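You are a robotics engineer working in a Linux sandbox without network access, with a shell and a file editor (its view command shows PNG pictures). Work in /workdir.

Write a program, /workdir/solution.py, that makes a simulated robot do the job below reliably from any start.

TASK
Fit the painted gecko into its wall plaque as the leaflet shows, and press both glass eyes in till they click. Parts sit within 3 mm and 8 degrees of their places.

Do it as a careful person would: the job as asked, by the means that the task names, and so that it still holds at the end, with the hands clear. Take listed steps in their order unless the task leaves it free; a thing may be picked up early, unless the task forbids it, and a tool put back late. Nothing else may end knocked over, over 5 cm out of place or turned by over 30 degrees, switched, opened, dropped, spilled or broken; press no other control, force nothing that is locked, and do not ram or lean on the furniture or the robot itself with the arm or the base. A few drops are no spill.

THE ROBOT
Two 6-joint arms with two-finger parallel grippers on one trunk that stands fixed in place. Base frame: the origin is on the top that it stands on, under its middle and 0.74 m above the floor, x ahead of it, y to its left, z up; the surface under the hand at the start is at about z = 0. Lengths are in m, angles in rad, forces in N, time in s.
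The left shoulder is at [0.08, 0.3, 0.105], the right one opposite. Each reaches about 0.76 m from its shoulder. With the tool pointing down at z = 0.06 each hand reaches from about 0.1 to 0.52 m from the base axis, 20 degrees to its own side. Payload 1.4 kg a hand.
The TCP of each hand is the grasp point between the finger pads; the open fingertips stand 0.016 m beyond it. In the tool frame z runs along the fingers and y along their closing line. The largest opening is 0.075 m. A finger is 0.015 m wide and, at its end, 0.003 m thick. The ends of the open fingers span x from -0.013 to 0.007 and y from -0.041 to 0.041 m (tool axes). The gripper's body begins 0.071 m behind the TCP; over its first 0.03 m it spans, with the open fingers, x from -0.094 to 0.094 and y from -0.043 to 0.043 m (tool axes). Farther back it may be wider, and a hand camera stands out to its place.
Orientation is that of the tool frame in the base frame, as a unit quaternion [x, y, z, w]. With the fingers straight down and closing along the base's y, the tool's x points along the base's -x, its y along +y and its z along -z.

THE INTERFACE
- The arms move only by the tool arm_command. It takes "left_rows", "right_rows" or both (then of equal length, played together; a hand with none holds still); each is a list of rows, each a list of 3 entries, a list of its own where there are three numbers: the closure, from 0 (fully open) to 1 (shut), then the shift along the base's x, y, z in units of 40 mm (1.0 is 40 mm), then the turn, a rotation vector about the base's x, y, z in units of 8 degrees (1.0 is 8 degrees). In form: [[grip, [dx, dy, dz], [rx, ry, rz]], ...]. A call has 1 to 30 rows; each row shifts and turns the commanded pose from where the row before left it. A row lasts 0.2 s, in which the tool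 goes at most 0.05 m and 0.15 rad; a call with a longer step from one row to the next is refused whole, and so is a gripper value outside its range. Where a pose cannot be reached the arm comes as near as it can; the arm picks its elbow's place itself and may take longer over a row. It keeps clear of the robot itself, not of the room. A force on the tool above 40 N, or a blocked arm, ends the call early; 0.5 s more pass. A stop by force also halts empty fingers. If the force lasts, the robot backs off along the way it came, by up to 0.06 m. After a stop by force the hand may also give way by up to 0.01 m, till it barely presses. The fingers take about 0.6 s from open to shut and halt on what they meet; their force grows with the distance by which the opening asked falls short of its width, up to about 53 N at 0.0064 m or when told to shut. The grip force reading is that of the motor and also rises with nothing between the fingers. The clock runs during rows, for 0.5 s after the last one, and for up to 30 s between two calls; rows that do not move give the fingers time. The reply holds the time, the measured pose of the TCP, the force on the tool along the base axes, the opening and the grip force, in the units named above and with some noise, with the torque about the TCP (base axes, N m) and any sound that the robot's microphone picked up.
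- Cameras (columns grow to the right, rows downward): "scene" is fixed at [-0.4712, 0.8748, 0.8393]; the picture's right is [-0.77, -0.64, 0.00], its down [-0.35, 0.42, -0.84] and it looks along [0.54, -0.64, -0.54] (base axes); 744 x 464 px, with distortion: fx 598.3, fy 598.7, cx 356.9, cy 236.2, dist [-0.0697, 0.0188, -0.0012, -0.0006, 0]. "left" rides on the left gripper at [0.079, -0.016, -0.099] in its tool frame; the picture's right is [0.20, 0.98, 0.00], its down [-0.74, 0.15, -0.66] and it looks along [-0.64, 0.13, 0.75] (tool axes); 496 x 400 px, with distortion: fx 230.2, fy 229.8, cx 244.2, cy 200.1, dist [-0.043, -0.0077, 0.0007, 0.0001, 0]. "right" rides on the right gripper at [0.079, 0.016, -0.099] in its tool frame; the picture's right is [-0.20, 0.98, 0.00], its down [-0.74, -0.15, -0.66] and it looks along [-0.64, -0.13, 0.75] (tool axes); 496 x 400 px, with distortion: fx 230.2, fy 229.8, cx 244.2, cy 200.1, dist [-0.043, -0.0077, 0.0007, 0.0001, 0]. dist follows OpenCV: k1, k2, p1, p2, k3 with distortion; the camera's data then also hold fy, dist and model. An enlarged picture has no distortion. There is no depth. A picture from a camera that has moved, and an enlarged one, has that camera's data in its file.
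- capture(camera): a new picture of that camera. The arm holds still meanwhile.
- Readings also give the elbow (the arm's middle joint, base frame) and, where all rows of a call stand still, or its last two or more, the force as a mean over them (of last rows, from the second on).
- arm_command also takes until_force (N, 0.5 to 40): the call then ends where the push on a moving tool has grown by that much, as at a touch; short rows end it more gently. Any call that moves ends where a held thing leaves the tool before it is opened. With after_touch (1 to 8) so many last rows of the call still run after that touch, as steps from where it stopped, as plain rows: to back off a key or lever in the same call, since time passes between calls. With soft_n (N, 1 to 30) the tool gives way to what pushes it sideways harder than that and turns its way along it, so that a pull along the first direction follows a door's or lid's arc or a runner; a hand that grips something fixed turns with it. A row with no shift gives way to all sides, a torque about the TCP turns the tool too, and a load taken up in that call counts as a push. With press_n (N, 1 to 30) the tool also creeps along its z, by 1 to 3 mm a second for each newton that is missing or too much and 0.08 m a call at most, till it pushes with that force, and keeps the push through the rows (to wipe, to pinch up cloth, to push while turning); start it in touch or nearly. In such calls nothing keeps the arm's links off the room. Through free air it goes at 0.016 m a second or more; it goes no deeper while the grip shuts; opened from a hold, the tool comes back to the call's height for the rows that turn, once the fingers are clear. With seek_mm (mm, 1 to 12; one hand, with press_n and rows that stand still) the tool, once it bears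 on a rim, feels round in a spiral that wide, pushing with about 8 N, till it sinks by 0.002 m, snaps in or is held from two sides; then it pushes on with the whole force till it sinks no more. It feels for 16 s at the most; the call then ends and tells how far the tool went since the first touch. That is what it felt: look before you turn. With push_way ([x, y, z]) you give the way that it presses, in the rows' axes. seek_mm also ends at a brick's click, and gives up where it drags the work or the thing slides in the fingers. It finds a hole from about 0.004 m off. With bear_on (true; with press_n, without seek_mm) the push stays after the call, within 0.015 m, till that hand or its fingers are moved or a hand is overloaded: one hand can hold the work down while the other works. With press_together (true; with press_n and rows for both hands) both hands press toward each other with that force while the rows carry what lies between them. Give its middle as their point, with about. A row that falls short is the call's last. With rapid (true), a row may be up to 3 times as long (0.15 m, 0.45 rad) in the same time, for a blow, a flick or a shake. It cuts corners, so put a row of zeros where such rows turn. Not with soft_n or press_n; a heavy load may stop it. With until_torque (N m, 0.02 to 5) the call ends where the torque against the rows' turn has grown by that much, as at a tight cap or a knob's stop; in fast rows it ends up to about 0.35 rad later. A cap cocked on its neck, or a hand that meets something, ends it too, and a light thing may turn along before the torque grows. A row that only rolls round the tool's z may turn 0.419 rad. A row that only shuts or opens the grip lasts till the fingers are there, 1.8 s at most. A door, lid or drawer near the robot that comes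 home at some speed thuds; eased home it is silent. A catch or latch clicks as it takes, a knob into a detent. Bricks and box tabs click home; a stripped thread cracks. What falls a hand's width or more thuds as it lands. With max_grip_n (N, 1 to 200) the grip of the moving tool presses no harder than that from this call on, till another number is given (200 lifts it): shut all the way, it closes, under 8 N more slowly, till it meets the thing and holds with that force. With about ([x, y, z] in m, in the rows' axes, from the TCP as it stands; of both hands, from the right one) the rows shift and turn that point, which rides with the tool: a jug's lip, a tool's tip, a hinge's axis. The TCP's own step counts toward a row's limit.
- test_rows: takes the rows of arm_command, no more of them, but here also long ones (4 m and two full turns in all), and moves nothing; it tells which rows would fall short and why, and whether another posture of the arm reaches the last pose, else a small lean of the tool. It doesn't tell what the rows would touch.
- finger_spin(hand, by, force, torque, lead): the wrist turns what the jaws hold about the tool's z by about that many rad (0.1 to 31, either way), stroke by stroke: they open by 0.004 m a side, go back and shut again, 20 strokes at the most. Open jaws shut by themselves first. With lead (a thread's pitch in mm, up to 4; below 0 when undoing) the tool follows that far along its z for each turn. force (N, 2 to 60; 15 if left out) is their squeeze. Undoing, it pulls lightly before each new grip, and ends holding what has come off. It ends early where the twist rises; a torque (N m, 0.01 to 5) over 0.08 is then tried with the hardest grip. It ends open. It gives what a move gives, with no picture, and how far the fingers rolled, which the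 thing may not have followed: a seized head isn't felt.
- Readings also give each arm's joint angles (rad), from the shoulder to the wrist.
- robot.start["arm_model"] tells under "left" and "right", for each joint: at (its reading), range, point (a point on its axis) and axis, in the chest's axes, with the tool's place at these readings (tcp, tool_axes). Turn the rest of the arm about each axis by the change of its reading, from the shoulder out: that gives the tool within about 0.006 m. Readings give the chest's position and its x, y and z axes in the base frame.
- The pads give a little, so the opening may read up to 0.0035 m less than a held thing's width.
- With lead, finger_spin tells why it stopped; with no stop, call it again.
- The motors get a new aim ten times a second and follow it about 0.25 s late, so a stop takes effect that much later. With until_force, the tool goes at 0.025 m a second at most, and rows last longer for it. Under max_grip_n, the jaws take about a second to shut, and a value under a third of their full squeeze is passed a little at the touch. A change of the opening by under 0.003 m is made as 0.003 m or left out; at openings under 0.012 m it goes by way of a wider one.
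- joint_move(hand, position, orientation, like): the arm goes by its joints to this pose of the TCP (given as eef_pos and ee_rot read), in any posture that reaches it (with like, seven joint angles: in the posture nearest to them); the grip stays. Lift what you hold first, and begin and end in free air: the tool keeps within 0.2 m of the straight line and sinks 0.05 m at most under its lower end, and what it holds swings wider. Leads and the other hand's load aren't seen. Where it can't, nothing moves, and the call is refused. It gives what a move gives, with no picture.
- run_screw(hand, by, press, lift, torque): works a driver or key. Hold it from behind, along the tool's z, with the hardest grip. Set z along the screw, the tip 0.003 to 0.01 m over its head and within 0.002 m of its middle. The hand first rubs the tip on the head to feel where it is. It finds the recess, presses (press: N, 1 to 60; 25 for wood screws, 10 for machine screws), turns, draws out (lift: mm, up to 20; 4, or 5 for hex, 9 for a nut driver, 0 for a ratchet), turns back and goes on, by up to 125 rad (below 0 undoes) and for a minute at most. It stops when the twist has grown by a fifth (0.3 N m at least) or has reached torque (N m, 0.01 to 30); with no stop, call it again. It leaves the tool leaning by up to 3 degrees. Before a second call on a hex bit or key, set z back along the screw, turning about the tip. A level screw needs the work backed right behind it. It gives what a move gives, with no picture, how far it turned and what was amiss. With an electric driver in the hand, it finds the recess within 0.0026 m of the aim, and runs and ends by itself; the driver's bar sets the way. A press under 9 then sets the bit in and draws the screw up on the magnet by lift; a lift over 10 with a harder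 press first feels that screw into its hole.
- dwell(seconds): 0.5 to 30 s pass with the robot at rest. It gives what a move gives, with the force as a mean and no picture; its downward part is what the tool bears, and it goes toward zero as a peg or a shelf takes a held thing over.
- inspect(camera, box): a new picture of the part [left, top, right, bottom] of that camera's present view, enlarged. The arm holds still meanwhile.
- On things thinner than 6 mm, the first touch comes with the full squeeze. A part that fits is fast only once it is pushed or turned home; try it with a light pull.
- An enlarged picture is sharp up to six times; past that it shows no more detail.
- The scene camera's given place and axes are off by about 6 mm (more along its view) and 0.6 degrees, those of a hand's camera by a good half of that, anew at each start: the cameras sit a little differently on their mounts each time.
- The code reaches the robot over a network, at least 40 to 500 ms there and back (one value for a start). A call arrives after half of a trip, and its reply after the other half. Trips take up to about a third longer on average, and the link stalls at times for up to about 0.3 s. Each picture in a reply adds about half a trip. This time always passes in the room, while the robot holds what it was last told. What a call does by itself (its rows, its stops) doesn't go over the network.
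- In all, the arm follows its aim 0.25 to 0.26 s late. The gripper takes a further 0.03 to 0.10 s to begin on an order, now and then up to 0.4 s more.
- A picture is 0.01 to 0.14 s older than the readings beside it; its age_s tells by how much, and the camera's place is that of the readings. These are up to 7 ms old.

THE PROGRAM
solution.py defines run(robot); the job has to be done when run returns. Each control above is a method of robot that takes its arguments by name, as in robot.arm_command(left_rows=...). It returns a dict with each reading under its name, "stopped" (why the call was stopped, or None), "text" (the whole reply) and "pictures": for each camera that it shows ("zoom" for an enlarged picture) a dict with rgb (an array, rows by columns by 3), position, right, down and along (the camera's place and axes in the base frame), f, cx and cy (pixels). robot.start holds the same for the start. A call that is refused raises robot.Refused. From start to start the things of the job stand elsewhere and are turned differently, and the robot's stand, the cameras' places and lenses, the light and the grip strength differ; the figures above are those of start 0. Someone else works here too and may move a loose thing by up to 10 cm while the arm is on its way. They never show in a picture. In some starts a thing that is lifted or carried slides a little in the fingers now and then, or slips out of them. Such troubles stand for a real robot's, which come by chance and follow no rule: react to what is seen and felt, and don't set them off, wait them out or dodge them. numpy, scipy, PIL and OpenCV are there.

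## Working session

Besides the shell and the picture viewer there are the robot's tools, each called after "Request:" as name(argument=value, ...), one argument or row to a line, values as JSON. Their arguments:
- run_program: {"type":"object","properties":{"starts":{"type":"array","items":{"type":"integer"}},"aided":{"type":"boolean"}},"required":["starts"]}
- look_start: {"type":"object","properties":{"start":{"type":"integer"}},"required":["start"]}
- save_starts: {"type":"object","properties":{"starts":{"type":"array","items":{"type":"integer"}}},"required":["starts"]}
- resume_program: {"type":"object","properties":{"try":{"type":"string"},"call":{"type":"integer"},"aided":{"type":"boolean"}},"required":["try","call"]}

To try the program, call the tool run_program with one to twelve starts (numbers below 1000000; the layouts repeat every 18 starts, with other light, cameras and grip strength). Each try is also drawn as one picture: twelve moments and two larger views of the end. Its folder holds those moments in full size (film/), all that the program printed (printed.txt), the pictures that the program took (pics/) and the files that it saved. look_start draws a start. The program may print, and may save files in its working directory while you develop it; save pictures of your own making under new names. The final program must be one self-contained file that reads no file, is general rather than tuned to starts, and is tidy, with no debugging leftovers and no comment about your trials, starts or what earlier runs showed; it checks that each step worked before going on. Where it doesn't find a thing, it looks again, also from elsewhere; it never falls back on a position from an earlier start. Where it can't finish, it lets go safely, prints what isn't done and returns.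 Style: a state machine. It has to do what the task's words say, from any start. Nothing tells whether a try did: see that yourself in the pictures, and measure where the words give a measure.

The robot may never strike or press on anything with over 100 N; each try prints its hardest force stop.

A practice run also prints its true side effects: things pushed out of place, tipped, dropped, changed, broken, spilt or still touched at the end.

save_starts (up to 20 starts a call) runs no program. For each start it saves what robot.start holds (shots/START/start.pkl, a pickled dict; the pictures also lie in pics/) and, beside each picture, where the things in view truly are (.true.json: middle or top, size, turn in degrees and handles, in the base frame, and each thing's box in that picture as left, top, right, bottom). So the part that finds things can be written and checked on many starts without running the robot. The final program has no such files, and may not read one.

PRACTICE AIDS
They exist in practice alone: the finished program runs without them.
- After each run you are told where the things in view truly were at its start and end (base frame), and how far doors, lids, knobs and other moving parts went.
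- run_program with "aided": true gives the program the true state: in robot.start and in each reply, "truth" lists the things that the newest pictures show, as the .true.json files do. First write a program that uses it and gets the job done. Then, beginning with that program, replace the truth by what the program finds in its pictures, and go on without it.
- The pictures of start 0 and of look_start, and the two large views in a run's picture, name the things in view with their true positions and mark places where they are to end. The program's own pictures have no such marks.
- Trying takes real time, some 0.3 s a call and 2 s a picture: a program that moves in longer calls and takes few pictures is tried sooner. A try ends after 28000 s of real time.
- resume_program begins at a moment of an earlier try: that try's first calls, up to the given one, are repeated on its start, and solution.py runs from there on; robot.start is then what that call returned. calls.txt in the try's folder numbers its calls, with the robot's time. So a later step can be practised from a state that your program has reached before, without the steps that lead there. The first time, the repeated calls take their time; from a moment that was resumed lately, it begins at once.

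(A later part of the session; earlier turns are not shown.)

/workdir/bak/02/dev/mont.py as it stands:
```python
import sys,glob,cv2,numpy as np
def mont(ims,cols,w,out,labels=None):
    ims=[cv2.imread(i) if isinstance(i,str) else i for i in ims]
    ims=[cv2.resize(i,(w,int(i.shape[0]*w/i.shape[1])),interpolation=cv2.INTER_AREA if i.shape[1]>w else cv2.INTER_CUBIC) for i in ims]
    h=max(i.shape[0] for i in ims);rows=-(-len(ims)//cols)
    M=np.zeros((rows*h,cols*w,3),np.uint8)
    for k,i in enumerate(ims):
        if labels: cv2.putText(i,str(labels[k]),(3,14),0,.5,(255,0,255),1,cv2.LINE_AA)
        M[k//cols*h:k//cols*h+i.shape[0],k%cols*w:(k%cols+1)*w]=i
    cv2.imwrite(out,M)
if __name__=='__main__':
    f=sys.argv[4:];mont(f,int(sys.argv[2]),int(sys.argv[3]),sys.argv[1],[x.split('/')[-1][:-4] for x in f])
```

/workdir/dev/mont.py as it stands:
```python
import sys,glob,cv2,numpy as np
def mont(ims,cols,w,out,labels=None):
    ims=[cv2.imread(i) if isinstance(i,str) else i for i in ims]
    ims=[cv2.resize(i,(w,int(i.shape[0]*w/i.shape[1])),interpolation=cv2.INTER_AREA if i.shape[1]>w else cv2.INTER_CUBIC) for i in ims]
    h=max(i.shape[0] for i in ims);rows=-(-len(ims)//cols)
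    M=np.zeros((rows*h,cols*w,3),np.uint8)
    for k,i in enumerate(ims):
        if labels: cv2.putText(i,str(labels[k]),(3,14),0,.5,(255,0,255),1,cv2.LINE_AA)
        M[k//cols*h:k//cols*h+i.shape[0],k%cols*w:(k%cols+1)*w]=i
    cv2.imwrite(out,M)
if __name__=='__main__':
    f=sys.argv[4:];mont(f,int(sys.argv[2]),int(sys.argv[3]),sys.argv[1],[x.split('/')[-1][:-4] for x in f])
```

```bash
cd /workdir; grep -n "" runs/016_start0/log.txt | awk -F: '$1>0' | sed -n '/CHOOSE thick/,$p' | cut -d: -f2- | cut -c1-190 | sed -n '28,120p'
```

```text
240 t340 offset [4.44 -4.83 16.91 0.27 0.64 -0.68] F [1.60 -2.20 0.20] lag [1.38 -1.48 -2.85]
241 t343 == INSERT curled tail
242 t343   saw 073 curled tail [1.00 1.00]  [0.2934 -0.1438 0.0268] yaw -88.0 tilt 0.2 [47 24]
242 t343 hold change [-0.04 0.06 0.11 0.09 -0.03 -0.00]
242 t343   saw 073 plaque [1.00 1.00]  [0.3302 -0.0432 0.0087] yaw -87.8 tilt 0.2 [38 35 0]
242 t343 offset [1.32 -3.84 8.01 -0.07 0.02 -0.20] F [-0.50 0.20 -1.10] lag [2.14 -2.45 -1.36]
244 t346   saw 074 curled tail [1.00 0.96]  [0.2968 -0.1440 0.0241] yaw -87.4 tilt 0.3 [46 24]
244 t346 hold change [0.22 -0.02 -0.13 0.01 0.07 0.12]
244 t346   saw 074 plaque [1.00 0.92]  [0.3289 -0.0423 0.0090] yaw -87.5 tilt 0.7 [38 25 0]
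244 t346 offset [2.30 0.17 5.04 0.41 -0.42 0.10] F [-2.60 5.90 -0.60] lag [2.55 -0.94 -4.72]
246 t348   saw 075 curled tail [1.00 1.00]  [0.2975 -0.1417 0.0240] yaw -87.7 tilt 0.8 [47 25]
246 t348 hold change [-0.04 0.01 0.01 -0.05 -0.02 -0.07]
246 t348   MISS 075 plaque NONE 
247 t348   saw 076 plaque [0.88 0.50]  [0.3299 -0.0438 0.0075] yaw -87.6 tilt 0.3 [84 117 72]
247 t348 offset [-1.36 0.28 5.95 -0.59 0.42 -0.11] F [1.10 -1.30 0.30] lag [1.34 -0.93 -5.46]
249 t351   saw 077 curled tail [1.00 1.00]  [0.2970 -0.1432 0.0234] yaw -87.8 tilt 0.3 [46 24]
249 t351 hold change [0.04 0.02 -0.04 0.01 0.02 0.02]
249 t351   saw 077 plaque [1.00 0.43]  [0.3269 -0.0375 0.0111] yaw -85.7 tilt 1.2 [11 28 0]
249 t351 offset [5.32 -1.11 1.99 0.91 -0.38 -2.04] F [-0.20 -1.30 0.30] lag [1.88 -0.31 -4.94]
250 t353 TAPS curled tail left 3
250 t353 == RELEASE curled tail
254 t360 == CHECK curled tail
255 t360   saw 078 curled tail [1.00 1.00]  [0.2967 -0.1427 0.0186] yaw -87.8 tilt 0.1 [72 51]
255 t360   saw 078 plaque [0.29 0.74]  [0.3284 -0.0417 0.0090] yaw -85.6 tilt 0.7 [7 35 0]
255 t360 SEAT curled tail [0.42 -2.68 -0.26 0.74 -0.27 -2.20]
255 t360 == CHOOSE curled tail
255 t360 == APPROACH curled tail
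255 t360 plan curled tail right final c0.4 lean-12 w12 gap7
256 t360 go left [0.1400 0.6200 0.1500] 3
259 t370 go right [0.2736 -0.1574 0.0802] 1
261 t376   saw 079 curled tail [1.00 1.00]  [0.2962 -0.1427 0.0182] yaw -87.7 tilt 0.2 [72 49]
261 t376 plan curled tail right final c0.3 lean-12 w12 gap7
261 t376 == GRASP curled tail
263 t378   saw 080 curled tail [1.00 1.00]  [0.2962 -0.1425 0.0181] yaw -87.8 tilt 0.1 [72 49]
263 t378 correction [-0.22 0.06 0.12 0.02 -0.00 0.08]
266 t383 at pick [0.6674 0.4509 0.2077] [-0.57 -0.60 -0.09 0.20 0.06 0.04]
267 t385 width 0.0113 0.0125
269 t386   saw 081 curled tail [1.00 1.00]  [0.2959 -0.1450 0.0599] yaw -87.5 tilt 0.3 [72 23]
269 t386 hold change [0.54 0.20 0.87 -0.13 -0.04 0.17]
269 t386 == CARRY curled tail
269 t386 onward right final c0.1 lean0 w12 gap0
270 t386 go right [0.2789 -0.1322 0.0739] 1
271 t389 == ALIGN curled tail
272 t389   saw 082 curled tail [1.00 1.00]  [0.2971 -0.1431 0.0600] yaw -86.1 tilt 0.4 [68 21]
272 t389 hold change [0.01 0.03 -0.07 -0.05 -0.08 0.05]
272 t389   saw 082 plaque [1.00 1.00]  [0.3290 -0.0439 0.0079] yaw -87.8 tilt 0.1 [132 105 49]
272 t389 offset [0.16 1.04 42.01 0.08 -0.46 1.74] F [-0.40 -1.60 1.90] lag [2.05 0.82 -2.01]
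274 t391   saw 083 curled tail [1.00 0.96]  [0.2949 -0.1425 0.0383] yaw -87.3 tilt 0.7 [69 25]
274 t391 hold change [0.00 0.03 0.07 0.12 0.04 0.00]
274 t391   saw 083 plaque [1.00 1.00]  [0.3294 -0.0443 0.0084] yaw -87.9 tilt 0.2 [138 54 10]
274 t391 offset [-0.97 -1.12 20.11 -0.04 0.59 0.63] F [0.90 0.10 1.40] lag [1.14 -1.31 -3.20]
275 t394 == INSERT curled tail
276 t394   saw 084 curled tail [1.00 1.00]  [0.2949 -0.1452 0.0295] yaw -87.8 tilt 0.3 [69 28]
276 t394 hold change [-0.02 -0.00 0.02 0.05 -0.00 -0.01]
276 t394   saw 084 plaque [0.98 1.00]  [0.3291 -0.0445 0.0082] yaw -87.8 tilt 0.1 [119 17 0]
276 t394 offset [1.48 -1.06 11.34 0.19 0.24 0.06] F [1.40 0.20 1.60] lag [0.14 -1.27 -5.15]
278 t397   saw 085 curled tail [1.00 1.00]  [0.2961 -0.1435 0.0200] yaw -87.8 tilt 0.1 [71 30]
278 t397 hold change [-0.02 0.01 -0.02 -0.03 0.01 0.07]
278 t397   MISS 085 plaque NONE 
279 t397   MISS 086 plaque NONE 
279 t397 == REGAIN curled tail
279 t397 REGAIN curled tail 0.0113
281 t400   saw 087 curled tail [1.00 0.96]  [0.2937 -0.1445 0.0434] yaw -87.8 tilt 0.7 [68 25]
281 t400 hold change [-0.03 0.02 -0.05 0.05 0.02 0.04]
281 t400   saw 087 plaque [1.00 1.00]  [0.3295 -0.0442 0.0083] yaw -87.9 tilt 0.2 [137 50 53]
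281 t400 == CARRY curled tail
281 t400 onward right final c1.1 lean0 w12 gap0
282 t400 go right [0.2763 -0.1327 0.0740] 3
283 t404 == ALIGN curled tail
284 t404   saw 088 curled tail [1.00 0.95]  [0.2968 -0.1391 0.0633] yaw -88.0 tilt 0.8 [68 22]
284 t404 hold change [-0.01 0.01 -0.03 -0.04 -0.09 -0.02]
284 t404   saw 088 plaque [1.00 1.00]  [0.3305 -0.0451 0.0084] yaw -88.1 tilt 0.2 [134 117 59]
284 t404 offset [-5.22 0.06 45.23 0.80 -0.02 0.05] F [0.40 0.40 0.70] lag [-0.73 -3.99 -4.90]
286 t407   saw 089 curled tail [1.00 1.00]  [0.2934 -0.1483 0.0351] yaw -87.7 tilt 0.6 [70 29]
286 t407 hold change [-0.02 -0.03 0.08 0.04 0.05 0.05]
286 t407   saw 089 plaque [1.00 1.00]  [0.3293 -0.0440 0.0081] yaw -87.8 tilt 0.1 [111 21 0]
286 t407 offset [5.01 -2.91 17.14 -0.64 0.08 0.14] F [-1.00 -1.90 -0.90] lag [1.24 -2.02 -3.38]
287 t409 == INSERT curled tail
288 t409   saw 090 curled tail [1.00 1.00]  [0.2938 -0.1453 0.0277] yaw -88.0 tilt 0.1 [71 28]
288 t409 hold change [-0.01 0.04 -0.01 0.02 0.03 0.02]
288 t409   MISS 090 plaque NONE 
289 t409   MISS 091 plaque NONE 
289 t409 == REGAIN curled tail
289 t409 REGAIN curled tail 0.0113
291 t413   saw 092 curled tail [1.00 1.00]  [0.2925 -0.1451 0.0528] yaw -87.8 tilt 0.3 [70 23]
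291 t413 hold change [0.03 0.03 -0.09 -0.04 -0.05 0.06]
291 t413   saw 092 plaque [1.00 1.00]  [0.3295 -0.0446 0.0082] yaw -87.9 tilt 0.1 [138 67 66]
291 t413 == CARRY curled tail
291 t413 onward right final c2.1 lean0 w12 gap0
292 t413 go right [0.2763 -0.1331 0.0741] 1
293 t415 == ALIGN curled tail
294 t415   saw 093 curled tail [1.00 1.00]  [0.2946 -0.1421 0.0595] yaw -87.8 tilt 0.2 [68 22]
294 t415 hold change [0.01 -0.06 0.09 0.00 -0.00 0.00]
```

View /workdir/runs/016_start0/film.png

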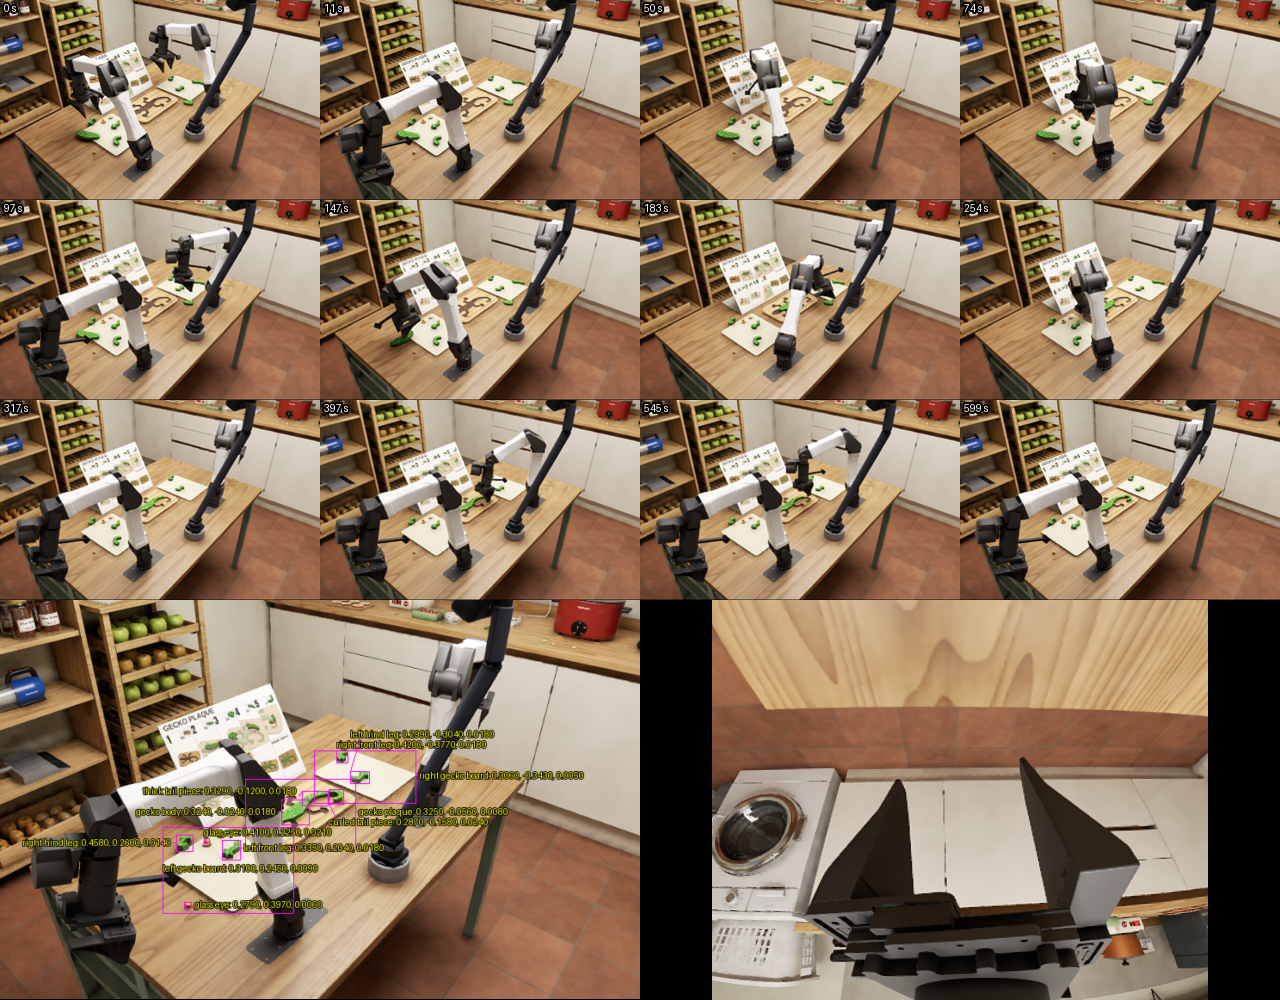

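```bash
cd /workdir; R=runs/016_start0/dbg; python3 dev/mont.py v/a.png 3 520 $R/074* $R/075_*jpg $R/077*jpg $R/078*jpg $R/084*jpg $R/085*jpg $R/086*jpg $R/090*jpg 2>&1 | tail -1; ls $R/074*; python3 dev/mont.py v/a.png 3 520 $R/074*jpg $R/075_*jpg $R/077*jpg $R/078*jpg $R/084*jpg $R/085*jpg $R/086*jpg $R/090*jpg $R/076*jpg; cat src/c_view.py src/d_parts.py
```

```text
AttributeError: 'NoneType' object has no attribute 'shape'
runs/016_start0/dbg/074_c244.jpg
runs/016_start0/dbg/074_c244.pkl


# --------------------------------------------------------------------------------------
# Pictures, and fitting known edges to them
# --------------------------------------------------------------------------------------

def blur(image, sigma):
    return cv2.GaussianBlur(image, (0, 0), sigma)


class View:
    """One picture with its lens and the camera's pose in the base frame."""

    def __init__(self, picture):
        self.rgb = picture["rgb"].astype(np.float32)
        self.size = np.array(self.rgb.shape[1::-1])
        self.focal = np.array([picture["f"], picture.get("fy", picture["f"])])
        self.centre = np.array([picture["cx"], picture["cy"]])
        self.dist = np.array(picture.get("dist", np.zeros(5)), float)
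        u, _, v = np.linalg.svd(np.c_[picture["right"], picture["down"], picture["along"]])
        self.pose = pose(u @ v, picture["position"])
        self.hidden = np.zeros(self.rgb.shape[:2], np.uint8)  # where the robot or the leaflet is
        self.others = np.zeros_like(self.hidden)  # where the things are that are not looked for
        red, green, blue = np.moveaxis(blur(self.rgb, 0.6), 2, 0)
        self.red = red
        self.leaf, self.warm = green - red, red - blue
        self.green = (green - np.maximum(red, blue)) / (red + green + blue + 40)
        self.amber = (red - blue) / (red + blue + 30)

    def pixels(self, points):
        """Where points in the camera's frame show."""
        depth = np.maximum(points[..., 2], 1e-3)
        x, y = points[..., 0] / depth, points[..., 1] / depth
        if self.dist.any():
            k1, k2, p1, p2, k3 = self.dist
            r = np.minimum(x * x + y * y, 3.0)
            x, y = (x * k + 2 * p1 * x * y + p2 * (r + 2 * x * x),
                    y * k + 2 * p2 * x * y + p1 * (r + 2 * y * y))
        return np.clip(np.stack([x, y], -1) * self.focal + self.centre, -9000, 9000)

    def shows(self, points):
        """Where points in the base frame show."""
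        return self.pixels(apply(inv(self.pose), points))

    def rays(self, pixels):
        """Unit directions in the camera's frame through pixels."""
        pixels = np.asarray(pixels, float)
        ideal = (pixels.reshape(-1, 1, 2) - self.centre) / self.focal
        ideal = cv2.undistortPoints(ideal, np.eye(3), self.dist)[:, 0]
        return unit(at_height(ideal, 1.0)).reshape(pixels.shape[:-1] + (3,))

    def on_level(self, pixels, z):
        """The points at a height in the base frame that pixels show."""
        rays = self.rays(pixels) @ self.pose[:3, :3].T
        run = (z - self.pose[2, 3]) / np.minimum(rays[..., 2], -1e-3)
        return self.pose[:3, 3] + rays * run[..., None]

    @staticmethod
    def sample(image, pixels):
        flat = pixels.reshape(-1, 2)
        values = ndimage.map_coordinates(image, flat.T[::-1], order=1, mode="nearest")
        return values.reshape(pixels.shape[:-1])

    def open_at(self, pixels, hidden=None, border=2):
        """Which pixels lie in the picture with nothing known in front of them."""
        hidden = self.hidden if hidden is None else hidden
        inside = ((pixels >= border) & (pixels <= self.size - 1 - border)).all(-1)
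        index = np.clip(np.rint(pixels).astype(int), 0, self.size - 1)
        return inside & (hidden[index[..., 1], index[..., 0]] == 0)

    def fill_hull(self, mask, points):
        points = points[points[:, 2] > 0.01]
        if len(points) < 3:
            return
        hull = cv2.convexHull(self.pixels(points).astype(np.float32))
        cv2.fillConvexPoly(mask, np.rint(hull).astype(np.int32), 1)

    def fill_prism(self, mask, M, outline, bottom, top):
        """Draw an upright prism that has the pose M in the camera's frame."""
        if M[2, 3] < 0.5 * norm(M[:3, 3]):
            return
        low, high = (np.rint(self.pixels(apply(M, at_height(outline, z)))).astype(np.int32)
                     for z in (bottom, top))
        cv2.fillPoly(mask, [high], 1)
        for wall in np.stack([low, np.roll(low, -1, 0), np.roll(high, -1, 0), high], 1):
            cv2.fillConvexPoly(mask, wall, 1)


class Edges:
    """Points on a thing's edges: across each, along its normal, a channel rises."""

    def __init__(self, points, tangents, normals, channel, contrast, sigma, hidden=None):
        self.points, self.tangents, self.normals = points, tangents, normals
        self.channel, self.contrast, self.sigma, self.hidden = channel, contrast, sigma, hidden

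    def measure(self, view, M, reach):
        """Look across each open point; give the points, their directions, the finds and hits."""
        seen = apply(M, self.points)
        here = view.pixels(seen)
        along = unit(view.pixels(apply(M, self.points + 1e-4 * self.tangents)) - here)
        across = np.c_[along[:, 1], -along[:, 0]]
        step = view.pixels(apply(M, self.points + 1e-4 * self.normals)) - here
        across *= np.sign((across * step).sum(1))[:, None]
        keep = (seen[:, 2] > 0.02) & view.open_at(here, self.hidden)
        keep &= view.open_at(here + 2 * across, self.hidden)
        keep &= view.open_at(here - 2 * across, self.hidden)
        if not keep.any():
            return self.points[keep], across[keep], here[keep], np.zeros(0, bool)
        here, across = here[keep], across[keep]
        span = np.clip(reach * view.focal[0] / seen[keep, 2], 1.5, 40)
        offsets = np.arange(-np.ceil(span.max()) - 3, np.ceil(span.max()) + 3.1, 0.5)
        line = here[:, None] + offsets[:, None] * across[:, None]
        profile = view.sample(self.channel, line)
        rise = ndimage.gaussian_filter1d(profile, 1.6, axis=1, order=1, mode="nearest") * 6
        nearness = np.where(abs(offsets) <= span[:, None], 1 - 0.5 * (offsets / span[:, None]) ** 2, 0)
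        peaks = (rise >= np.roll(rise, 1, 1)) & (rise > np.roll(rise, -1, 1))
        merit = rise * nearness * peaks * view.open_at(line, self.hidden)
        best = np.clip(merit.argmax(1), 1, len(offsets) - 2)
        rows = np.arange(len(best))
        before, peak, after = (rise[rows, best + k] for k in (-1, 0, 1))
        fraction = np.clip(0.5 * (after - before) / (2 * peak - before - after + 1e-9), -1, 1)
        found = here + (offsets[best] + 0.5 * fraction)[:, None] * across
        return self.points[keep], across, found, (merit[rows, best] > 0) & (peak > self.contrast)


class Fit:
    """A thing's pose in the camera's frame, its weight, and how well each kind of edge agrees."""

    def __init__(self, M, information, counts, shares):
        self.M, self.information, self.counts, self.shares = M, information, counts, shares
        self.count = int(sum(counts))
        self.share = np.dot(counts, shares) / max(self.count, 1)


def fit_edges(view, edges_at, M, reaches, prior, spread):
    """Refine the pose M on the edges that edges_at(M) lists, held loosely to a prior pose."""
    stiffness = np.diag(1 / np.asarray(spread, float) ** 2) if np.ndim(spread) == 1 else spread
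    for reach in reaches:
        groups = edges_at(M)
        measured = [group.measure(view, M, reach) for group in groups]
        points, across, found, hits = (np.concatenate(column) for column in zip(*measured))
        kinds = np.concatenate([np.full(len(m[0]), i) for i, m in enumerate(measured)])
        sigma = np.array([group.sigma for group in groups])[kinds]
        if hits.sum() < 6:
            return Fit(M, np.zeros((6, 6)), [0] * len(groups), [0] * len(groups))
        for softness in (1.0, 0.6, 0.4, 0.4):
            seen = apply(M, points)
            scale = view.focal[0] / seen[:, 2]
            error = ((view.pixels(seen) - found) * across).sum(1)
            slope = np.c_[across, -(across * seen[:, :2]).sum(1) / seen[:, 2]] * scale[:, None]
            slope = slope @ M[:3, :3]
            jacobian = np.c_[slope, np.cross(points, slope)]
            cutoff = np.maximum(1.6 * softness * reach * scale, 3 * sigma)
            weight = hits * np.maximum(1 - (error / cutoff) ** 2, 0) ** 2 / sigma ** 2
            information = (jacobian.T * weight) @ jacobian
            pull = (jacobian.T * weight) @ error + stiffness @ untwist(inv(prior) @ M)
            M = M @ twist(-np.linalg.solve(information + stiffness, pull))
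    agrees = hits & (abs(error) < np.maximum(0.0005 * scale, 0.8))
    counts = [(kinds == i).sum() for i in range(len(groups))]
    shares = [agrees[kinds == i].sum() / max(count, 1) for i, count in enumerate(counts)]
    return Fit(M, information, counts, shares)


def score_poses(view, image, poses, probes, weights):
    """For many poses in the camera's frame, the weighted sum of an image at a thing's probes."""
    padded = np.pad(np.where(view.hidden > 0, 0, image), 1).astype(np.float32)
    scores = []
    for chunk in np.array_split(poses.astype(np.float32), 1 + len(poses) * len(probes) // 500000):
        seen = probes.astype(np.float32) @ chunk[:, :3, :3].transpose(0, 2, 1) + chunk[:, None, :3, 3]
        index = np.clip(view.pixels(seen) + 1.5, 0, view.size + 1).astype(np.int32)
        scores.append(padded[index[..., 1], index[..., 0]] @ weights)
    return np.concatenate(scores)


def slid_poses(M, reach, step, turns=(0.0,), axes=None):
    """The pose M shifted over a grid and turned, within its own level or that of given axes."""
    axes = M[:3, :3] if axes is None else axes
    run = np.arange(-round(reach / step), round(reach / step) + 1) * step
    shifts = at_height(np.stack(np.meshgrid(run, run), -1).reshape(-1, 2), 0) @ axes.T
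    poses = np.array([pose(rot(axes[:, 2] * turn) @ M[:3, :3], M[:3, 3]) for turn in turns])
    poses = np.repeat(poses[:, None], len(shifts), 1)
    poses[:, :, :3, 3] += shifts
    return poses.reshape(-1, 4, 4)


# --------------------------------------------------------------------------------------
# The gecko's parts: recognised by their painted dots, measured by dots and outline
# --------------------------------------------------------------------------------------

GREEN = 0.02  # from here on View.green is the gecko's paint


def upright_edges(points, normals, z, *measuring):
    normals = at_height(normals, 0)
    return Edges(at_height(points, z), np.cross(UP, normals), normals, *measuring)


def triangles(points, neighbours, reach):
    """Counter-clockwise triples of points near each other that do not lie on a line."""
    distances = norm(points[:, None] - points)
    found = set()
    for i, row in enumerate(distances):
        near = [j for j in np.argsort(row)[1:neighbours + 1] if row[j] < reach]
        found.update(tuple(sorted((i, j, k))) for j, k in itertools.combinations(near, 2))
    triples = np.array(sorted(found), int).reshape(-1, 3)
    areas = np.linalg.det(points[triples[:, 1:]] - points[triples[:, :1]])
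    triples[areas < 0] = triples[areas < 0, ::-1]
    return triples[abs(areas) > 3e-5]


def painted_dots(view):
    """The pixels of the yellow and orange spots that have green paint, or its glare, round them."""
    paint = (view.green > GREEN) & (view.hidden == 0)
    if paint.sum() < 30:
        return np.zeros((0, 2))
    spots = view.on_level(np.argwhere(paint)[::7, ::-1], 0.02) - view.pose[:3, 3]
    scale = view.focal[0] / np.percentile(spots @ view.pose[:3, 2], 10)
    size = int(np.clip(0.005 * scale, 3, 30)) * 2 + 1
    disc = cv2.getStructuringElement(cv2.MORPH_ELLIPSE, (size, size))
    paint = (view.green > 0.3 * GREEN) & (cv2.dilate(paint.astype(np.uint8), disc, iterations=2) > 0)
    pixels = []
    for image in (view.warm - view.leaf, -2000 * np.clip(view.green, -GREEN, 0.6 * GREEN)):
        bright = cv2.morphologyEx(image, cv2.MORPH_TOPHAT, disc)
        local = cv2.dilate(bright, np.ones((size // 2 | 1,) * 2, np.uint8))
        labels, _ = ndimage.label((bright > np.maximum(14, 0.5 * local)) & (view.hidden == 0))
        for label, box in enumerate(ndimage.find_objects(labels), 1):
            box = tuple(slice(max(span.start - 3, 0), span.stop + 3) for span in box)
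            spot = labels[box] == label
            if spot.sum() < max(3, (0.001 * scale) ** 2) or not paint[box].any():
                continue
            ring = ndimage.binary_dilation(spot, iterations=3) & ~ndimage.binary_dilation(spot)
            if paint[box][ring].mean() > 0.6 and paint[box][spot].mean() < 0.7:
                pixel = np.add(ndimage.center_of_mass(bright[box] * spot), (box[0].start, box[1].start))[::-1]
                if all(norm(pixel - other) > 0.002 * scale for other in pixels):
                    pixels.append(pixel)
    return np.array(pixels).reshape(-1, 2)


class Part:
    """One piece of the gecko; pose is where it was last seen, seat where it lies in the plaque."""

    resting = pose(position=HALF * UP)

    def __init__(self, name):
        place, self.outline, dots = map(millimetres, SHAPES[name])
        self.name, self.pose, self.seat = name, None, None
        self.place = pose(position=(*place[0], BOARD))
        self.dots, self.radii = dots[:, :2], dots[:, 2]
        self.rim, self.outward = along_outline(self.outline, 0.0015)
        self.radius = norm(self.outline).max()
        self.sole = at_height(self.outline, 0)
        self.corners = np.r_[at_height(self.outline, HALF), at_height(self.outline, -HALF)]
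        self.cloud = np.vstack([at_height(filled(self.outline, 0.0015), z) for z in (HALF, -HALF)]
                               + [at_height(self.rim, z) for z in np.linspace(-HALF, HALF, 11)])
        self.rings = (self.dots[:, None] + self.radii[:, None, None] * circle(12)).reshape(-1, 2)
        self.inward = np.tile(-circle(12), (len(dots), 1))
        triples = triangles(self.dots, 7, 0.06)
        self.triples = np.vstack([np.roll(triples, k, 1) for k in range(3)])

    def alike(self):
        return self.pose[None]

    def hide(self, view, mask, M):
        view.fill_prism(mask, M, self.outline, -HALF, HALF)

    def skyline(self, view, M):
        """Which points of the top's outline have nothing green behind them."""
        own = view.others.copy()
        self.hide(view, own, M)
        beyond = self.rim + self.outward * max(0.0012, 2.5 * M[2, 3] / view.focal[0])
        away = ((inv(M)[:2, 3] - self.rim) * self.outward).sum(1) < 0
        return away & view.open_at(view.pixels(apply(M, at_height(beyond, HALF))), own)

    def edges(self, view, M):
        sky = self.skyline(view, M)
        return [upright_edges(self.rings, self.inward, HALF, view.red, 14, 0.3),
                upright_edges(self.rim[sky], -self.outward[sky], HALF - 0.0004, view.leaf, 12, 0.7)]

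    def best_of(self, view, poses):
        """Of many similar poses, the one whose paint and dots match the picture best."""
        inside = (self.rim - 0.0015 * self.outward)[::2]
        inside = inside[(norm(inside[:, None] - self.dots) > self.radii + 0.001).all(1)]
        outside = (self.rim + 0.002 * self.outward)[self.skyline(view, poses[len(poses) // 2])][::2]
        weights = np.r_[np.ones(len(inside)), -np.ones(len(outside)), np.full(len(self.dots), -6)]
        image = blur(np.clip(view.green / GREEN - 0.8, -1, 1), 0.0004 * view.focal[0] / poses[0, 2, 3])
        probes = at_height(np.r_[inside, outside, self.dots], HALF)
        return poses[score_poses(view, image, poses, probes, weights).argmax()]

    def refine(self, view, M, spread=(0.01,) * 3 + (0.3,) * 3):
        """The fit from a close guess, or None unless dots and outline, or many dots, agree."""
        fit = fit_edges(view, lambda M: self.edges(view, M), M, (0.002, 0.0015, 0.001, 0.0007), M, spread)
        dots, outline = fit.shares
        both = fit.counts[0] >= 20 and fit.counts[1] >= 10 and dots > 0.7 and outline > 0.55
        return fit if both or fit.counts[0] >= 44 and dots > 0.92 else None

    def follow(self, view, M, reach=0.006):
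        """The fit from a guess that may be off by some millimetres and degrees."""
        poses = slid_poses(M, reach, 0.001, np.arange(-9, 10, 3) * DEG)
        return self.refine(view, self.best_of(view, poses)) or self.recognise(view, painted_dots(view))

    def follow_held(self, view, M):
        return self.follow(view, M, 0.004)

    def matches(self, view, spots):
        """Likely pairings of the dots with spots on a level, from triangles that fit rigidly."""
        seen = triangles(spots, 4, 0.05)
        if not len(seen):
            return
        own = np.linalg.inv(self.dots[self.triples[:, 1:]] - self.dots[self.triples[:, :1]])
        maps = own[:, None] @ (spots[seen[:, 1:]] - spots[seen[:, :1]])
        rays = unit(at_height(spots[seen[:, 0]], 0.02) - view.pose[:3, 3])[:, :2]
        metric = maps @ (np.eye(2) - rays[:, :, None] * rays[:, None]) @ maps.swapaxes(-1, -2)
        least, most = np.moveaxis(np.sqrt(abs(np.linalg.eigvalsh(metric))), -1, 0)
        i, j = np.nonzero((abs(most - 1) < 0.2) & (least > 0.25))
        if not len(i):
            return
        offsets = self.dots - self.dots[self.triples[i, :1]]
        misses, nearest = KDTree(spots).query(offsets @ maps[i, j] + spots[seen[j, :1]])
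        merit = np.maximum(1 - (misses / (0.0015 + 0.04 * norm(offsets))) ** 2, 0)
        tried = set()
        for k in np.argsort(0.5 * abs(most[i, j] - 1) - merit.sum(1))[:40]:
            paired = np.flatnonzero(merit[k] > 0)
            key = (*paired, *nearest[k, paired])
            if len(paired) >= max(3, min(len(self.dots) // 2 + 1, 7)) and key not in tried:
                tried.add(key)
                yield paired, nearest[k, paired]

    def recognise(self, view, pixels):
        """Find the part anywhere in the picture by the pattern of the dots at these pixels."""
        if len(pixels) < 3:
            return None
        rays = view.rays(pixels)
        ideal = rays[:, :2] / rays[:, 2:]
        paint = np.clip(view.green / GREEN - 0.8, -1, 1)
        inside = at_height(self.rim - 0.002 * self.outward, HALF)
        guesses = []
        for own, seen in itertools.islice(self.matches(view, view.on_level(pixels, 0.02)[:, :2]), 12):
            lens = (at_height(self.dots[own], 0), ideal[seen], np.eye(3), None)
            if len(own) == 3:
                _, turns, shifts = cv2.solveP3P(*lens, flags=cv2.SOLVEPNP_AP3P)
            else:
                _, turns, shifts, _ = cv2.solvePnPGeneric(*lens, flags=cv2.SOLVEPNP_IPPE)
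            for turn, shift in zip(turns, shifts):
                M = twist(np.r_[shift.ravel(), turn.ravel()]) @ pose(position=-HALF * UP)
                if np.isfinite(M).all() and -0.04 < (view.pose @ M)[2, 3] < 0.12:
                    covered = score_poses(view, paint, M[None], inside, np.ones(len(inside)))[0]
                    guesses.append((len(own) / len(self.dots) + covered / len(inside), M))
        guesses.sort(key=lambda guess: -guess[0])
        fits = [self.refine(view, M) for merit, M in guesses[:4] if merit > 0.8]
        return max(filter(None, fits), key=lambda fit: sum(fit.shares), default=None)
```

View /workdir/v/a.png

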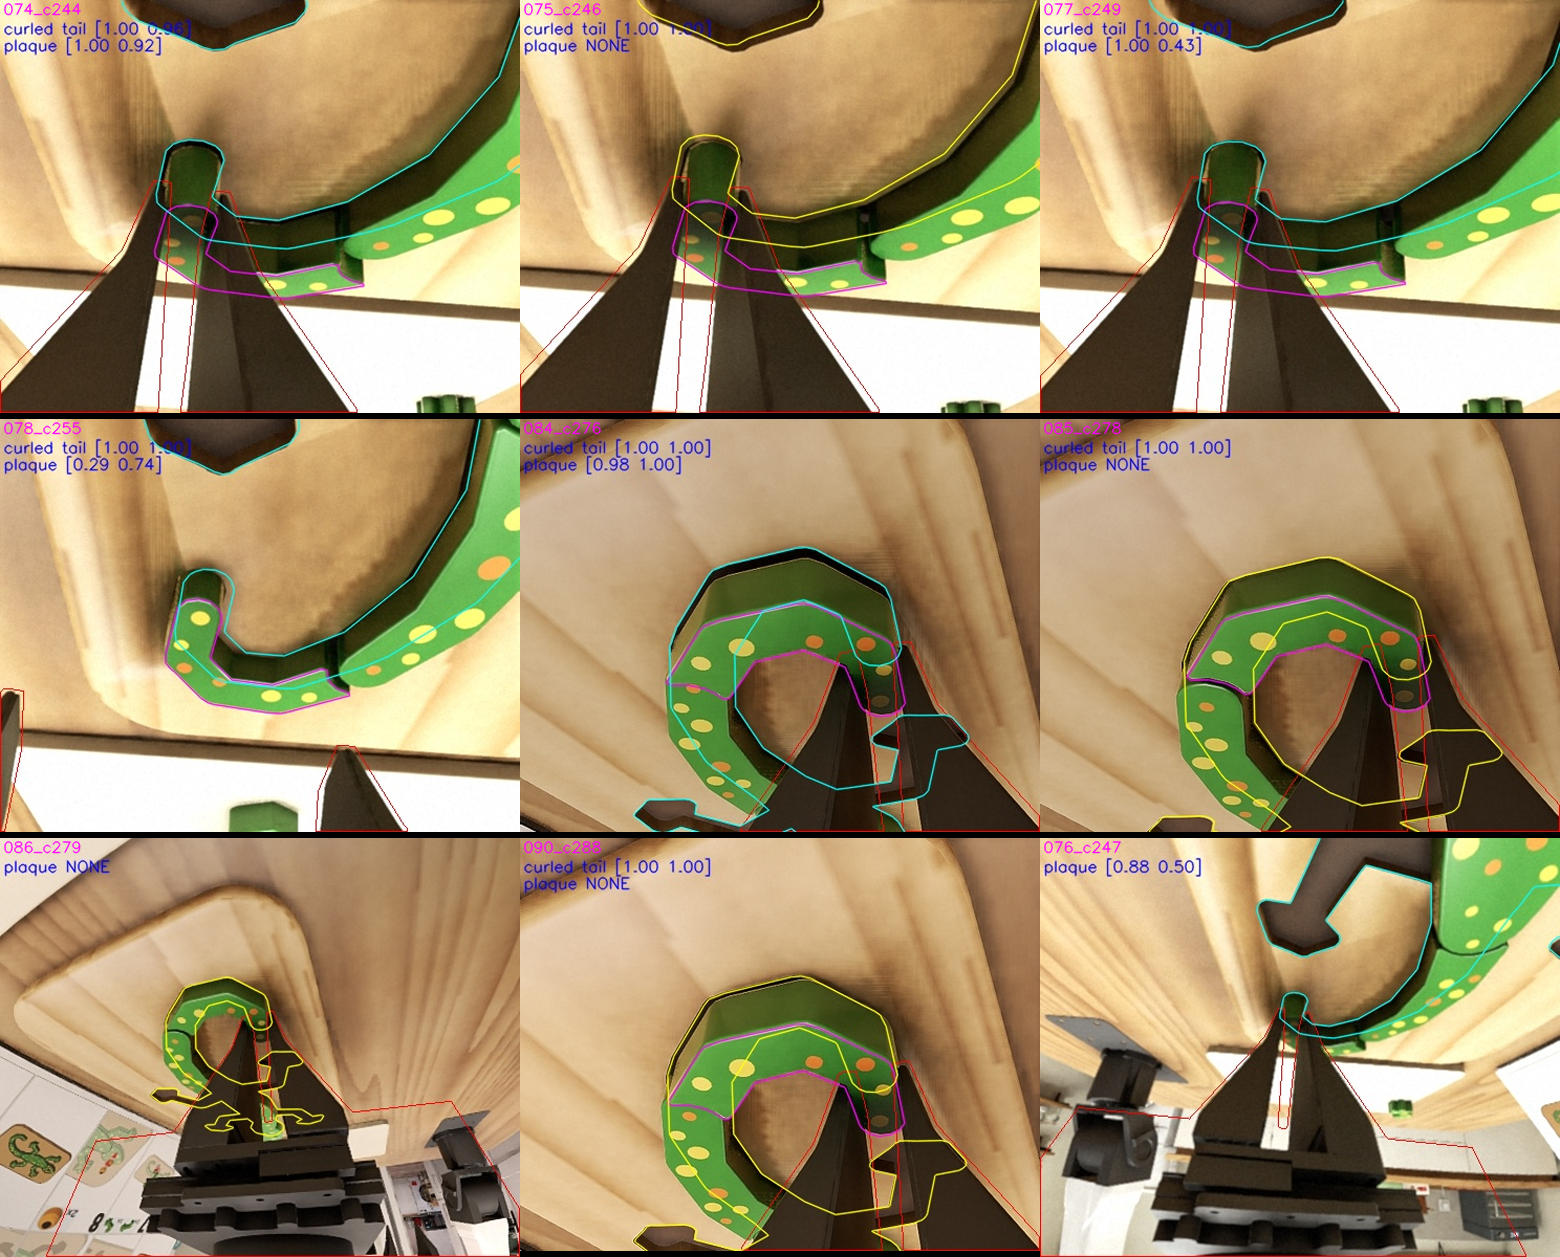

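```bash
cd /workdir; sed -n 1,85p src/e_table.py; echo ------; grep -v "^ *$" runs/016_start3/log.txt | sed -n '/CHOOSE body/,$p' | cut -c1-170 | awk '/SEAT body/{f=1} f' | head -50
```

```text
# --------------------------------------------------------------------------------------
# The flat things: plaque, boards and leaflet, found by their patterns as seen from above
# --------------------------------------------------------------------------------------

CORNER = np.array([0.0, -0.8])  # of the stretch of table that is searched and mapped
EXTENT = np.array([0.8, 1.6])
CELL = 0.003
PLAQUE_OUTLINE = rectangle(0.31, 0.188)
BOARD_OUTLINE = rectangle(0.21, 0.26)
LEAFLET_WIDTH, LEAFLET_DEPTH, LEAFLET_HEIGHT, LEAFLET_LEAN = 0.42, 0.2, 0.27, 0.5


def from_above(view, image, z):
    """An image laid onto a level of the table, rows along y, and where the view reaches."""
    x, y = np.meshgrid(*(CORNER[k] + np.arange(0, EXTENT[k], CELL) for k in (0, 1)))
    seen = apply(inv(view.pose), np.stack([x, y, np.full_like(x, z)], -1))
    pixels = view.pixels(seen)
    steep = view.pose[2, 3] - z > 0.33 * norm(seen)
    reached = view.open_at(pixels) & steep & (seen[..., 2] > 0.4 * norm(seen))
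    return view.sample(image, pixels).astype(np.float32), reached


def green_patches(view):
    """For each patch of paint that no known part explains, the points that it covers."""
    known, _ = from_above(view, view.others.astype(np.float32), 0.018)
    paint, reached = from_above(view, (view.green > GREEN).astype(np.float32), 0.018)
    paint = (blur(paint * reached, 1) > 0.5) & ~ndimage.binary_dilation(known > 0.5, iterations=3)
    labels, count = ndimage.label(paint)
    patches = [CORNER + np.argwhere(labels == label)[:, ::-1] * CELL for label in range(1, count + 1)]
    return [at_height(patch, 0.018) for patch in patches if len(patch) > 30]


def find_pattern(image, layers, yaws, z):
    """The level pose at which polygons with given values match a map best, and the score."""
    half = int(max(norm(polygon).max() for polygon, _ in layers) / CELL) + 1
    padded, best = np.pad(image.astype(np.float32), half), (-np.inf, None)
    for yaw in yaws:
        pattern = np.zeros((2 * half + 1,) * 2, np.float32)
        for polygon, value in layers:
            corners = polygon @ rot_z(yaw)[:2, :2].T / CELL + half
            cv2.fillPoly(pattern, [np.rint(corners * 8).astype(np.int32)], value, shift=3)
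        _, score, _, cell = cv2.minMaxLoc(cv2.matchTemplate(padded, pattern, cv2.TM_CCORR))
        score /= abs(pattern).sum()
        if score > best[0]:
            best = score, flat_pose(*(CORNER + np.array(cell) * CELL), z, yaw)
    return best


def leaflet_mask(view, foot, lowest):
    """Where the leaflet's face shows in a picture, from a height up."""
    sheet = grid(np.linspace(-1, 1, 12) * (LEAFLET_WIDTH / 2 + 0.01), np.linspace(lowest, LEAFLET_HEIGHT, 8))
    mask = np.zeros_like(view.hidden)
    view.fill_hull(mask, apply(inv(view.pose) @ foot, np.c_[sheet[:, 1] * LEAFLET_LEAN, sheet]))
    return mask


def paleness(views, z, leaflet=None):
    """A map that is 1 on paper and boards, -1 on wood and 0 where no view reaches."""
    total = weight = 0
    for view in views:
        red, blue = view.rgb[..., 0], view.rgb[..., 2]
        pale, reached = from_above(view, np.clip((blue / (red + 20) - 0.66) / 0.06, -1, 1), z)
        if leaflet is not None:
            reached &= from_above(view, leaflet_mask(view, leaflet, 0), z)[0] == 0
        trust = reached / view.camera.accuracy
        total, weight = total + pale * trust, weight + trust
    return total / np.maximum(weight, 1)


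def find_leaflet(views):
    """The middle of the leaflet's front foot, with x pointing behind it, or None."""
    layers = [(rectangle(0.04, LEAFLET_WIDTH + 0.06) + (0.002, 0), -1),
              (rectangle(0.022, LEAFLET_WIDTH) + (0.011, 0), 1.4)]
    pale = paleness(views, 0)
    pale[:, :int(0.3 / CELL)] = 0
    score, foot = find_pattern(pale, layers, np.arange(-30, 31) * DEG, 0)
    return foot if score > 0.3 else None


def find_boards(views, leaflet):
    pale, boards = paleness(views, BOARD, leaflet), []
    pale[:int(0.22 / CELL)] = pale[-int(0.22 / CELL):] = 0
    layers = [(BOARD_OUTLINE * 1.12, -1), (BOARD_OUTLINE, 1), (BOARD_OUTLINE * 0.88, 0.15)]
------
129 t145 SEAT body [-0.74 -0.20 0.12 -0.12 0.01 0.05]
129 t145 == CHOOSE body
129 t145 == APPROACH head
129 t145 plan head right stop(0.22,-0.10) c4.2 lean-24 w39 gap3
130 t145 go right [0.5086 -0.4621 0.0701] 1
132 t149 calibrate before 0.6218 after 0.6110
132 t149   saw 040 head [1.00 1.00]  [0.5224 -0.4454 0.0086] yaw 67.1 tilt 0.2 [96 57]
132 t149 plan head right stop(0.22,-0.10) c3.4 lean-24 w39 gap7
132 t149 == GRASP head
134 t151 calibrate before 0.6041 after 0.6025
134 t151   saw 041 head [1.00 1.00]  [0.5228 -0.4432 0.0085] yaw 67.3 tilt 0.2 [96 57]
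134 t151 correction [-1.85 0.79 0.96 -0.11 0.00 -0.24]
138 t156 at pick [-0.0474 -0.1495 -0.1141] [0.18 -0.04 0.04 0.10 0.01 0.03]
139 t157 width 0.0000 0.0393
141 t160 == CHOOSE head
141 t160 == APPROACH head
141 t160 plan head right stop(0.22,-0.10) c4.2 lean24 w39 gap5
142 t160 go right [0.5347 -0.4222 0.0692] 1
144 t166   MISS 042 head NONE 
144 t166 == SEARCH head
145 t166 go right [0.4891 -0.3808 0.0982] 1
148 t169 calibrate before 0.6005 after 0.5988
148 t169   saw 043 head [0.95 1.00]  [0.5353 -0.4019 0.0088] yaw 33.9 tilt 0.2 [96 50]
148 t169 == CHOOSE head
148 t169 == APPROACH head
148 t169 plan head right stop(0.22,-0.10) c3.3 lean-12 w39 gap7
149 t169 go right [0.5130 -0.4103 0.0704] 1
151 t174 calibrate before 0.5906 after 0.5902
151 t174   saw 044 head [1.00 1.00]  [0.5357 -0.4031 0.0085] yaw 33.8 tilt 0.2 [96 57]
151 t174 plan head right stop(0.22,-0.10) c3.2 lean-12 w39 gap7
151 t174 == GRASP head
153 t176 calibrate before 0.5814 after 0.5811
153 t176   saw 045 head [1.00 1.00]  [0.5363 -0.4012 0.0084] yaw 34.1 tilt 0.1 [96 57]
153 t176 correction [-1.28 1.50 0.35 -0.05 -0.00 -0.24]
158 t182 at pick [0.10 0.33 1.65] [-0.56 0.26 -1.57 -0.06 0.15 -0.06]
159 t183 width 0.0000 0.0393
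161 t186 == CHOOSE head
161 t186 == APPROACH head
161 t186 plan head right stop(0.22,-0.10) c3.3 lean-24 w39 gap7
162 t186 go right [0.5141 -0.4096 0.0704] 1
164 t187 calibrate before 0.5761 after 0.5763
164 t187   saw 046 head [1.00 1.00]  [0.5493 -0.3759 0.0086] yaw 102.4 tilt 0.3 [96 54]
164 t187 plan head None
164 t187 == SEARCH head
165 t187 go right [0.4869 -0.4096 0.0982] 1
168 t189 calibrate before 0.5668 after 0.5668
168 t189   saw 047 head [1.00 1.00]  [0.5489 -0.3760 0.0080] yaw 102.3 tilt 0.2 [96 52]
168 t189 == CHOOSE head
168 t189 == APPROACH head
168 t189 plan head None
```

```bash
cd /workdir; awk '/SEAT thick/{f=1} f' runs/016_start5/log.txt | cut -c1-170 | head -24; echo; grep -E "PEG|REGAIN|ground|TAPS|plan |onward|EYE|SEAT|width" runs/016_start4/log.txt | awk '/SEAT right hind/{f=1} f' | cut -c1-150 | head -30
```

```text
160 t174 SEAT thick tail [-0.01 -0.01 1.18 -0.48 -0.51 0.07]
160 t174 == CHOOSE thick tail
160 t174 == APPROACH curled tail
160 t174 plan curled tail None
160 t174 == SEARCH curled tail
161 t174 go right [0.1953 0.1483 0.0846] 1
164 t176   saw 055 curled tail [1.00 1.00]  [0.1534 0.2258 0.0151] yaw -72.2 tilt 12.4 [72 60]
164 t176 == CHOOSE curled tail
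164 t176 == APPROACH curled tail
164 t176 plan curled tail None
164 t176 == SEARCH curled tail
165 t176 go right [0.1934 0.1492 0.0846] 1
168 t178   saw 056 curled tail [1.00 1.00]  [0.1535 0.2260 0.0148] yaw -72.2 tilt 12.3 [72 60]
168 t178 == CHOOSE curled tail
168 t178 == APPROACH curled tail
168 t178 plan curled tail None
168 t178 == SEARCH curled tail
169 t178 go right [0.1935 0.1494 0.0846] 1
172 t180   saw 057 curled tail [1.00 1.00]  [0.1536 0.2260 0.0149] yaw -72.3 tilt 12.4 [72 60]
172 t180 == CHOOSE curled tail
172 t180 == APPROACH curled tail
172 t180 plan curled tail None
172 t180 == SEARCH curled tail
173 t180 go right [0.1936 0.1495 0.0846] 1

440 t630 SEAT right hind leg [0.31 0.68 -0.28 -0.54 -0.15 0.07]
440 t630 plan eye left stop(0.32,0.22) c4.9 lean-12 w12 gap2
443 t634 plan eye left final c3.8 lean-43 w12 gap2
446 t637 plan eye left final c3.7 lean-43 w12 gap2
452 t648 ground [0.76 -0.52 1.01] [-1.40 0.60 4.10]
453 t649 width 0.0108 0.0120
455 t651 onward left final c0.3 lean0 w12 gap0
461 t663 == PEG eye
463 t666 PEG left [0.35 0.36] at [-0.18 0.54 9.37] to [1.38 -0.24 5.88]
468 t673 PEG left [1.40 1.43] at [1.95 1.25 8.78] to [2.04 1.32 7.57]
473 t680 PEG left [-0.91 -0.93] at [-0.59 -0.79 9.88] to [-0.00 -1.57 6.55]
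483 t694 PEG left [1.56 -0.41] at [1.41 -0.71 8.92] to [2.22 -1.17 7.52]
486 t698 PEG left [-0.44 1.55] at [-0.45 1.63 8.92] to [0.37 0.95 6.78]
489 t702 PEG left [0.30 -1.69] at [0.52 -1.49 8.90] to [0.98 -3.08 6.95]
492 t707 PEG left [-1.70 0.26] at [-1.59 0.26 9.86] to [-0.82 -0.22 6.54]
499 t716 PEG left [2.45 2.50] at [2.79 2.71 10.02] to [2.67 1.33 7.68]
504 t723 PEG left [-2.10 -2.15] at [-1.92 -1.91 8.53] to [-1.23 -3.11 7.41]
509 t730 PEG left [2.75 0.81] at [2.54 0.87 8.34] to [3.32 1.03 7.43]
512 t734 PEG left [0.75 2.77] at [0.64 3.01 8.74] to [1.51 2.30 7.68]
513 t736 == REGAIN eye
513 t736 REGAIN eye 0.0108
515 t738 onward left final c1.3 lean0 w12 gap0
521 t746 == PEG eye
525 t751 PEG left [0.38 0.32] at [0.59 0.24 9.17] to [1.36 -0.31 7.23]
528 t755 PEG left [1.53 1.29] at [1.80 0.90 9.77] to [1.33 0.48 6.95]
531 t760 PEG left [-0.99 -0.84] at [-0.59 -0.74 9.70] to [-0.84 -1.27 7.71]
534 t764 PEG left [1.51 -0.55] at [1.81 -0.10 9.63] to [1.30 -0.74 7.15]
544 t778 PEG left [-0.29 1.59] at [-0.77 1.54 8.71] to [0.41 1.28 7.12]
547 t782 PEG left [0.14 -1.71] at [0.01 -2.26 9.42] to [0.85 -3.48 8.64]
550 t787 PEG left [-1.67 0.42] at [-1.97 -0.09 8.86] to [-1.25 -0.56 7.59]
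```

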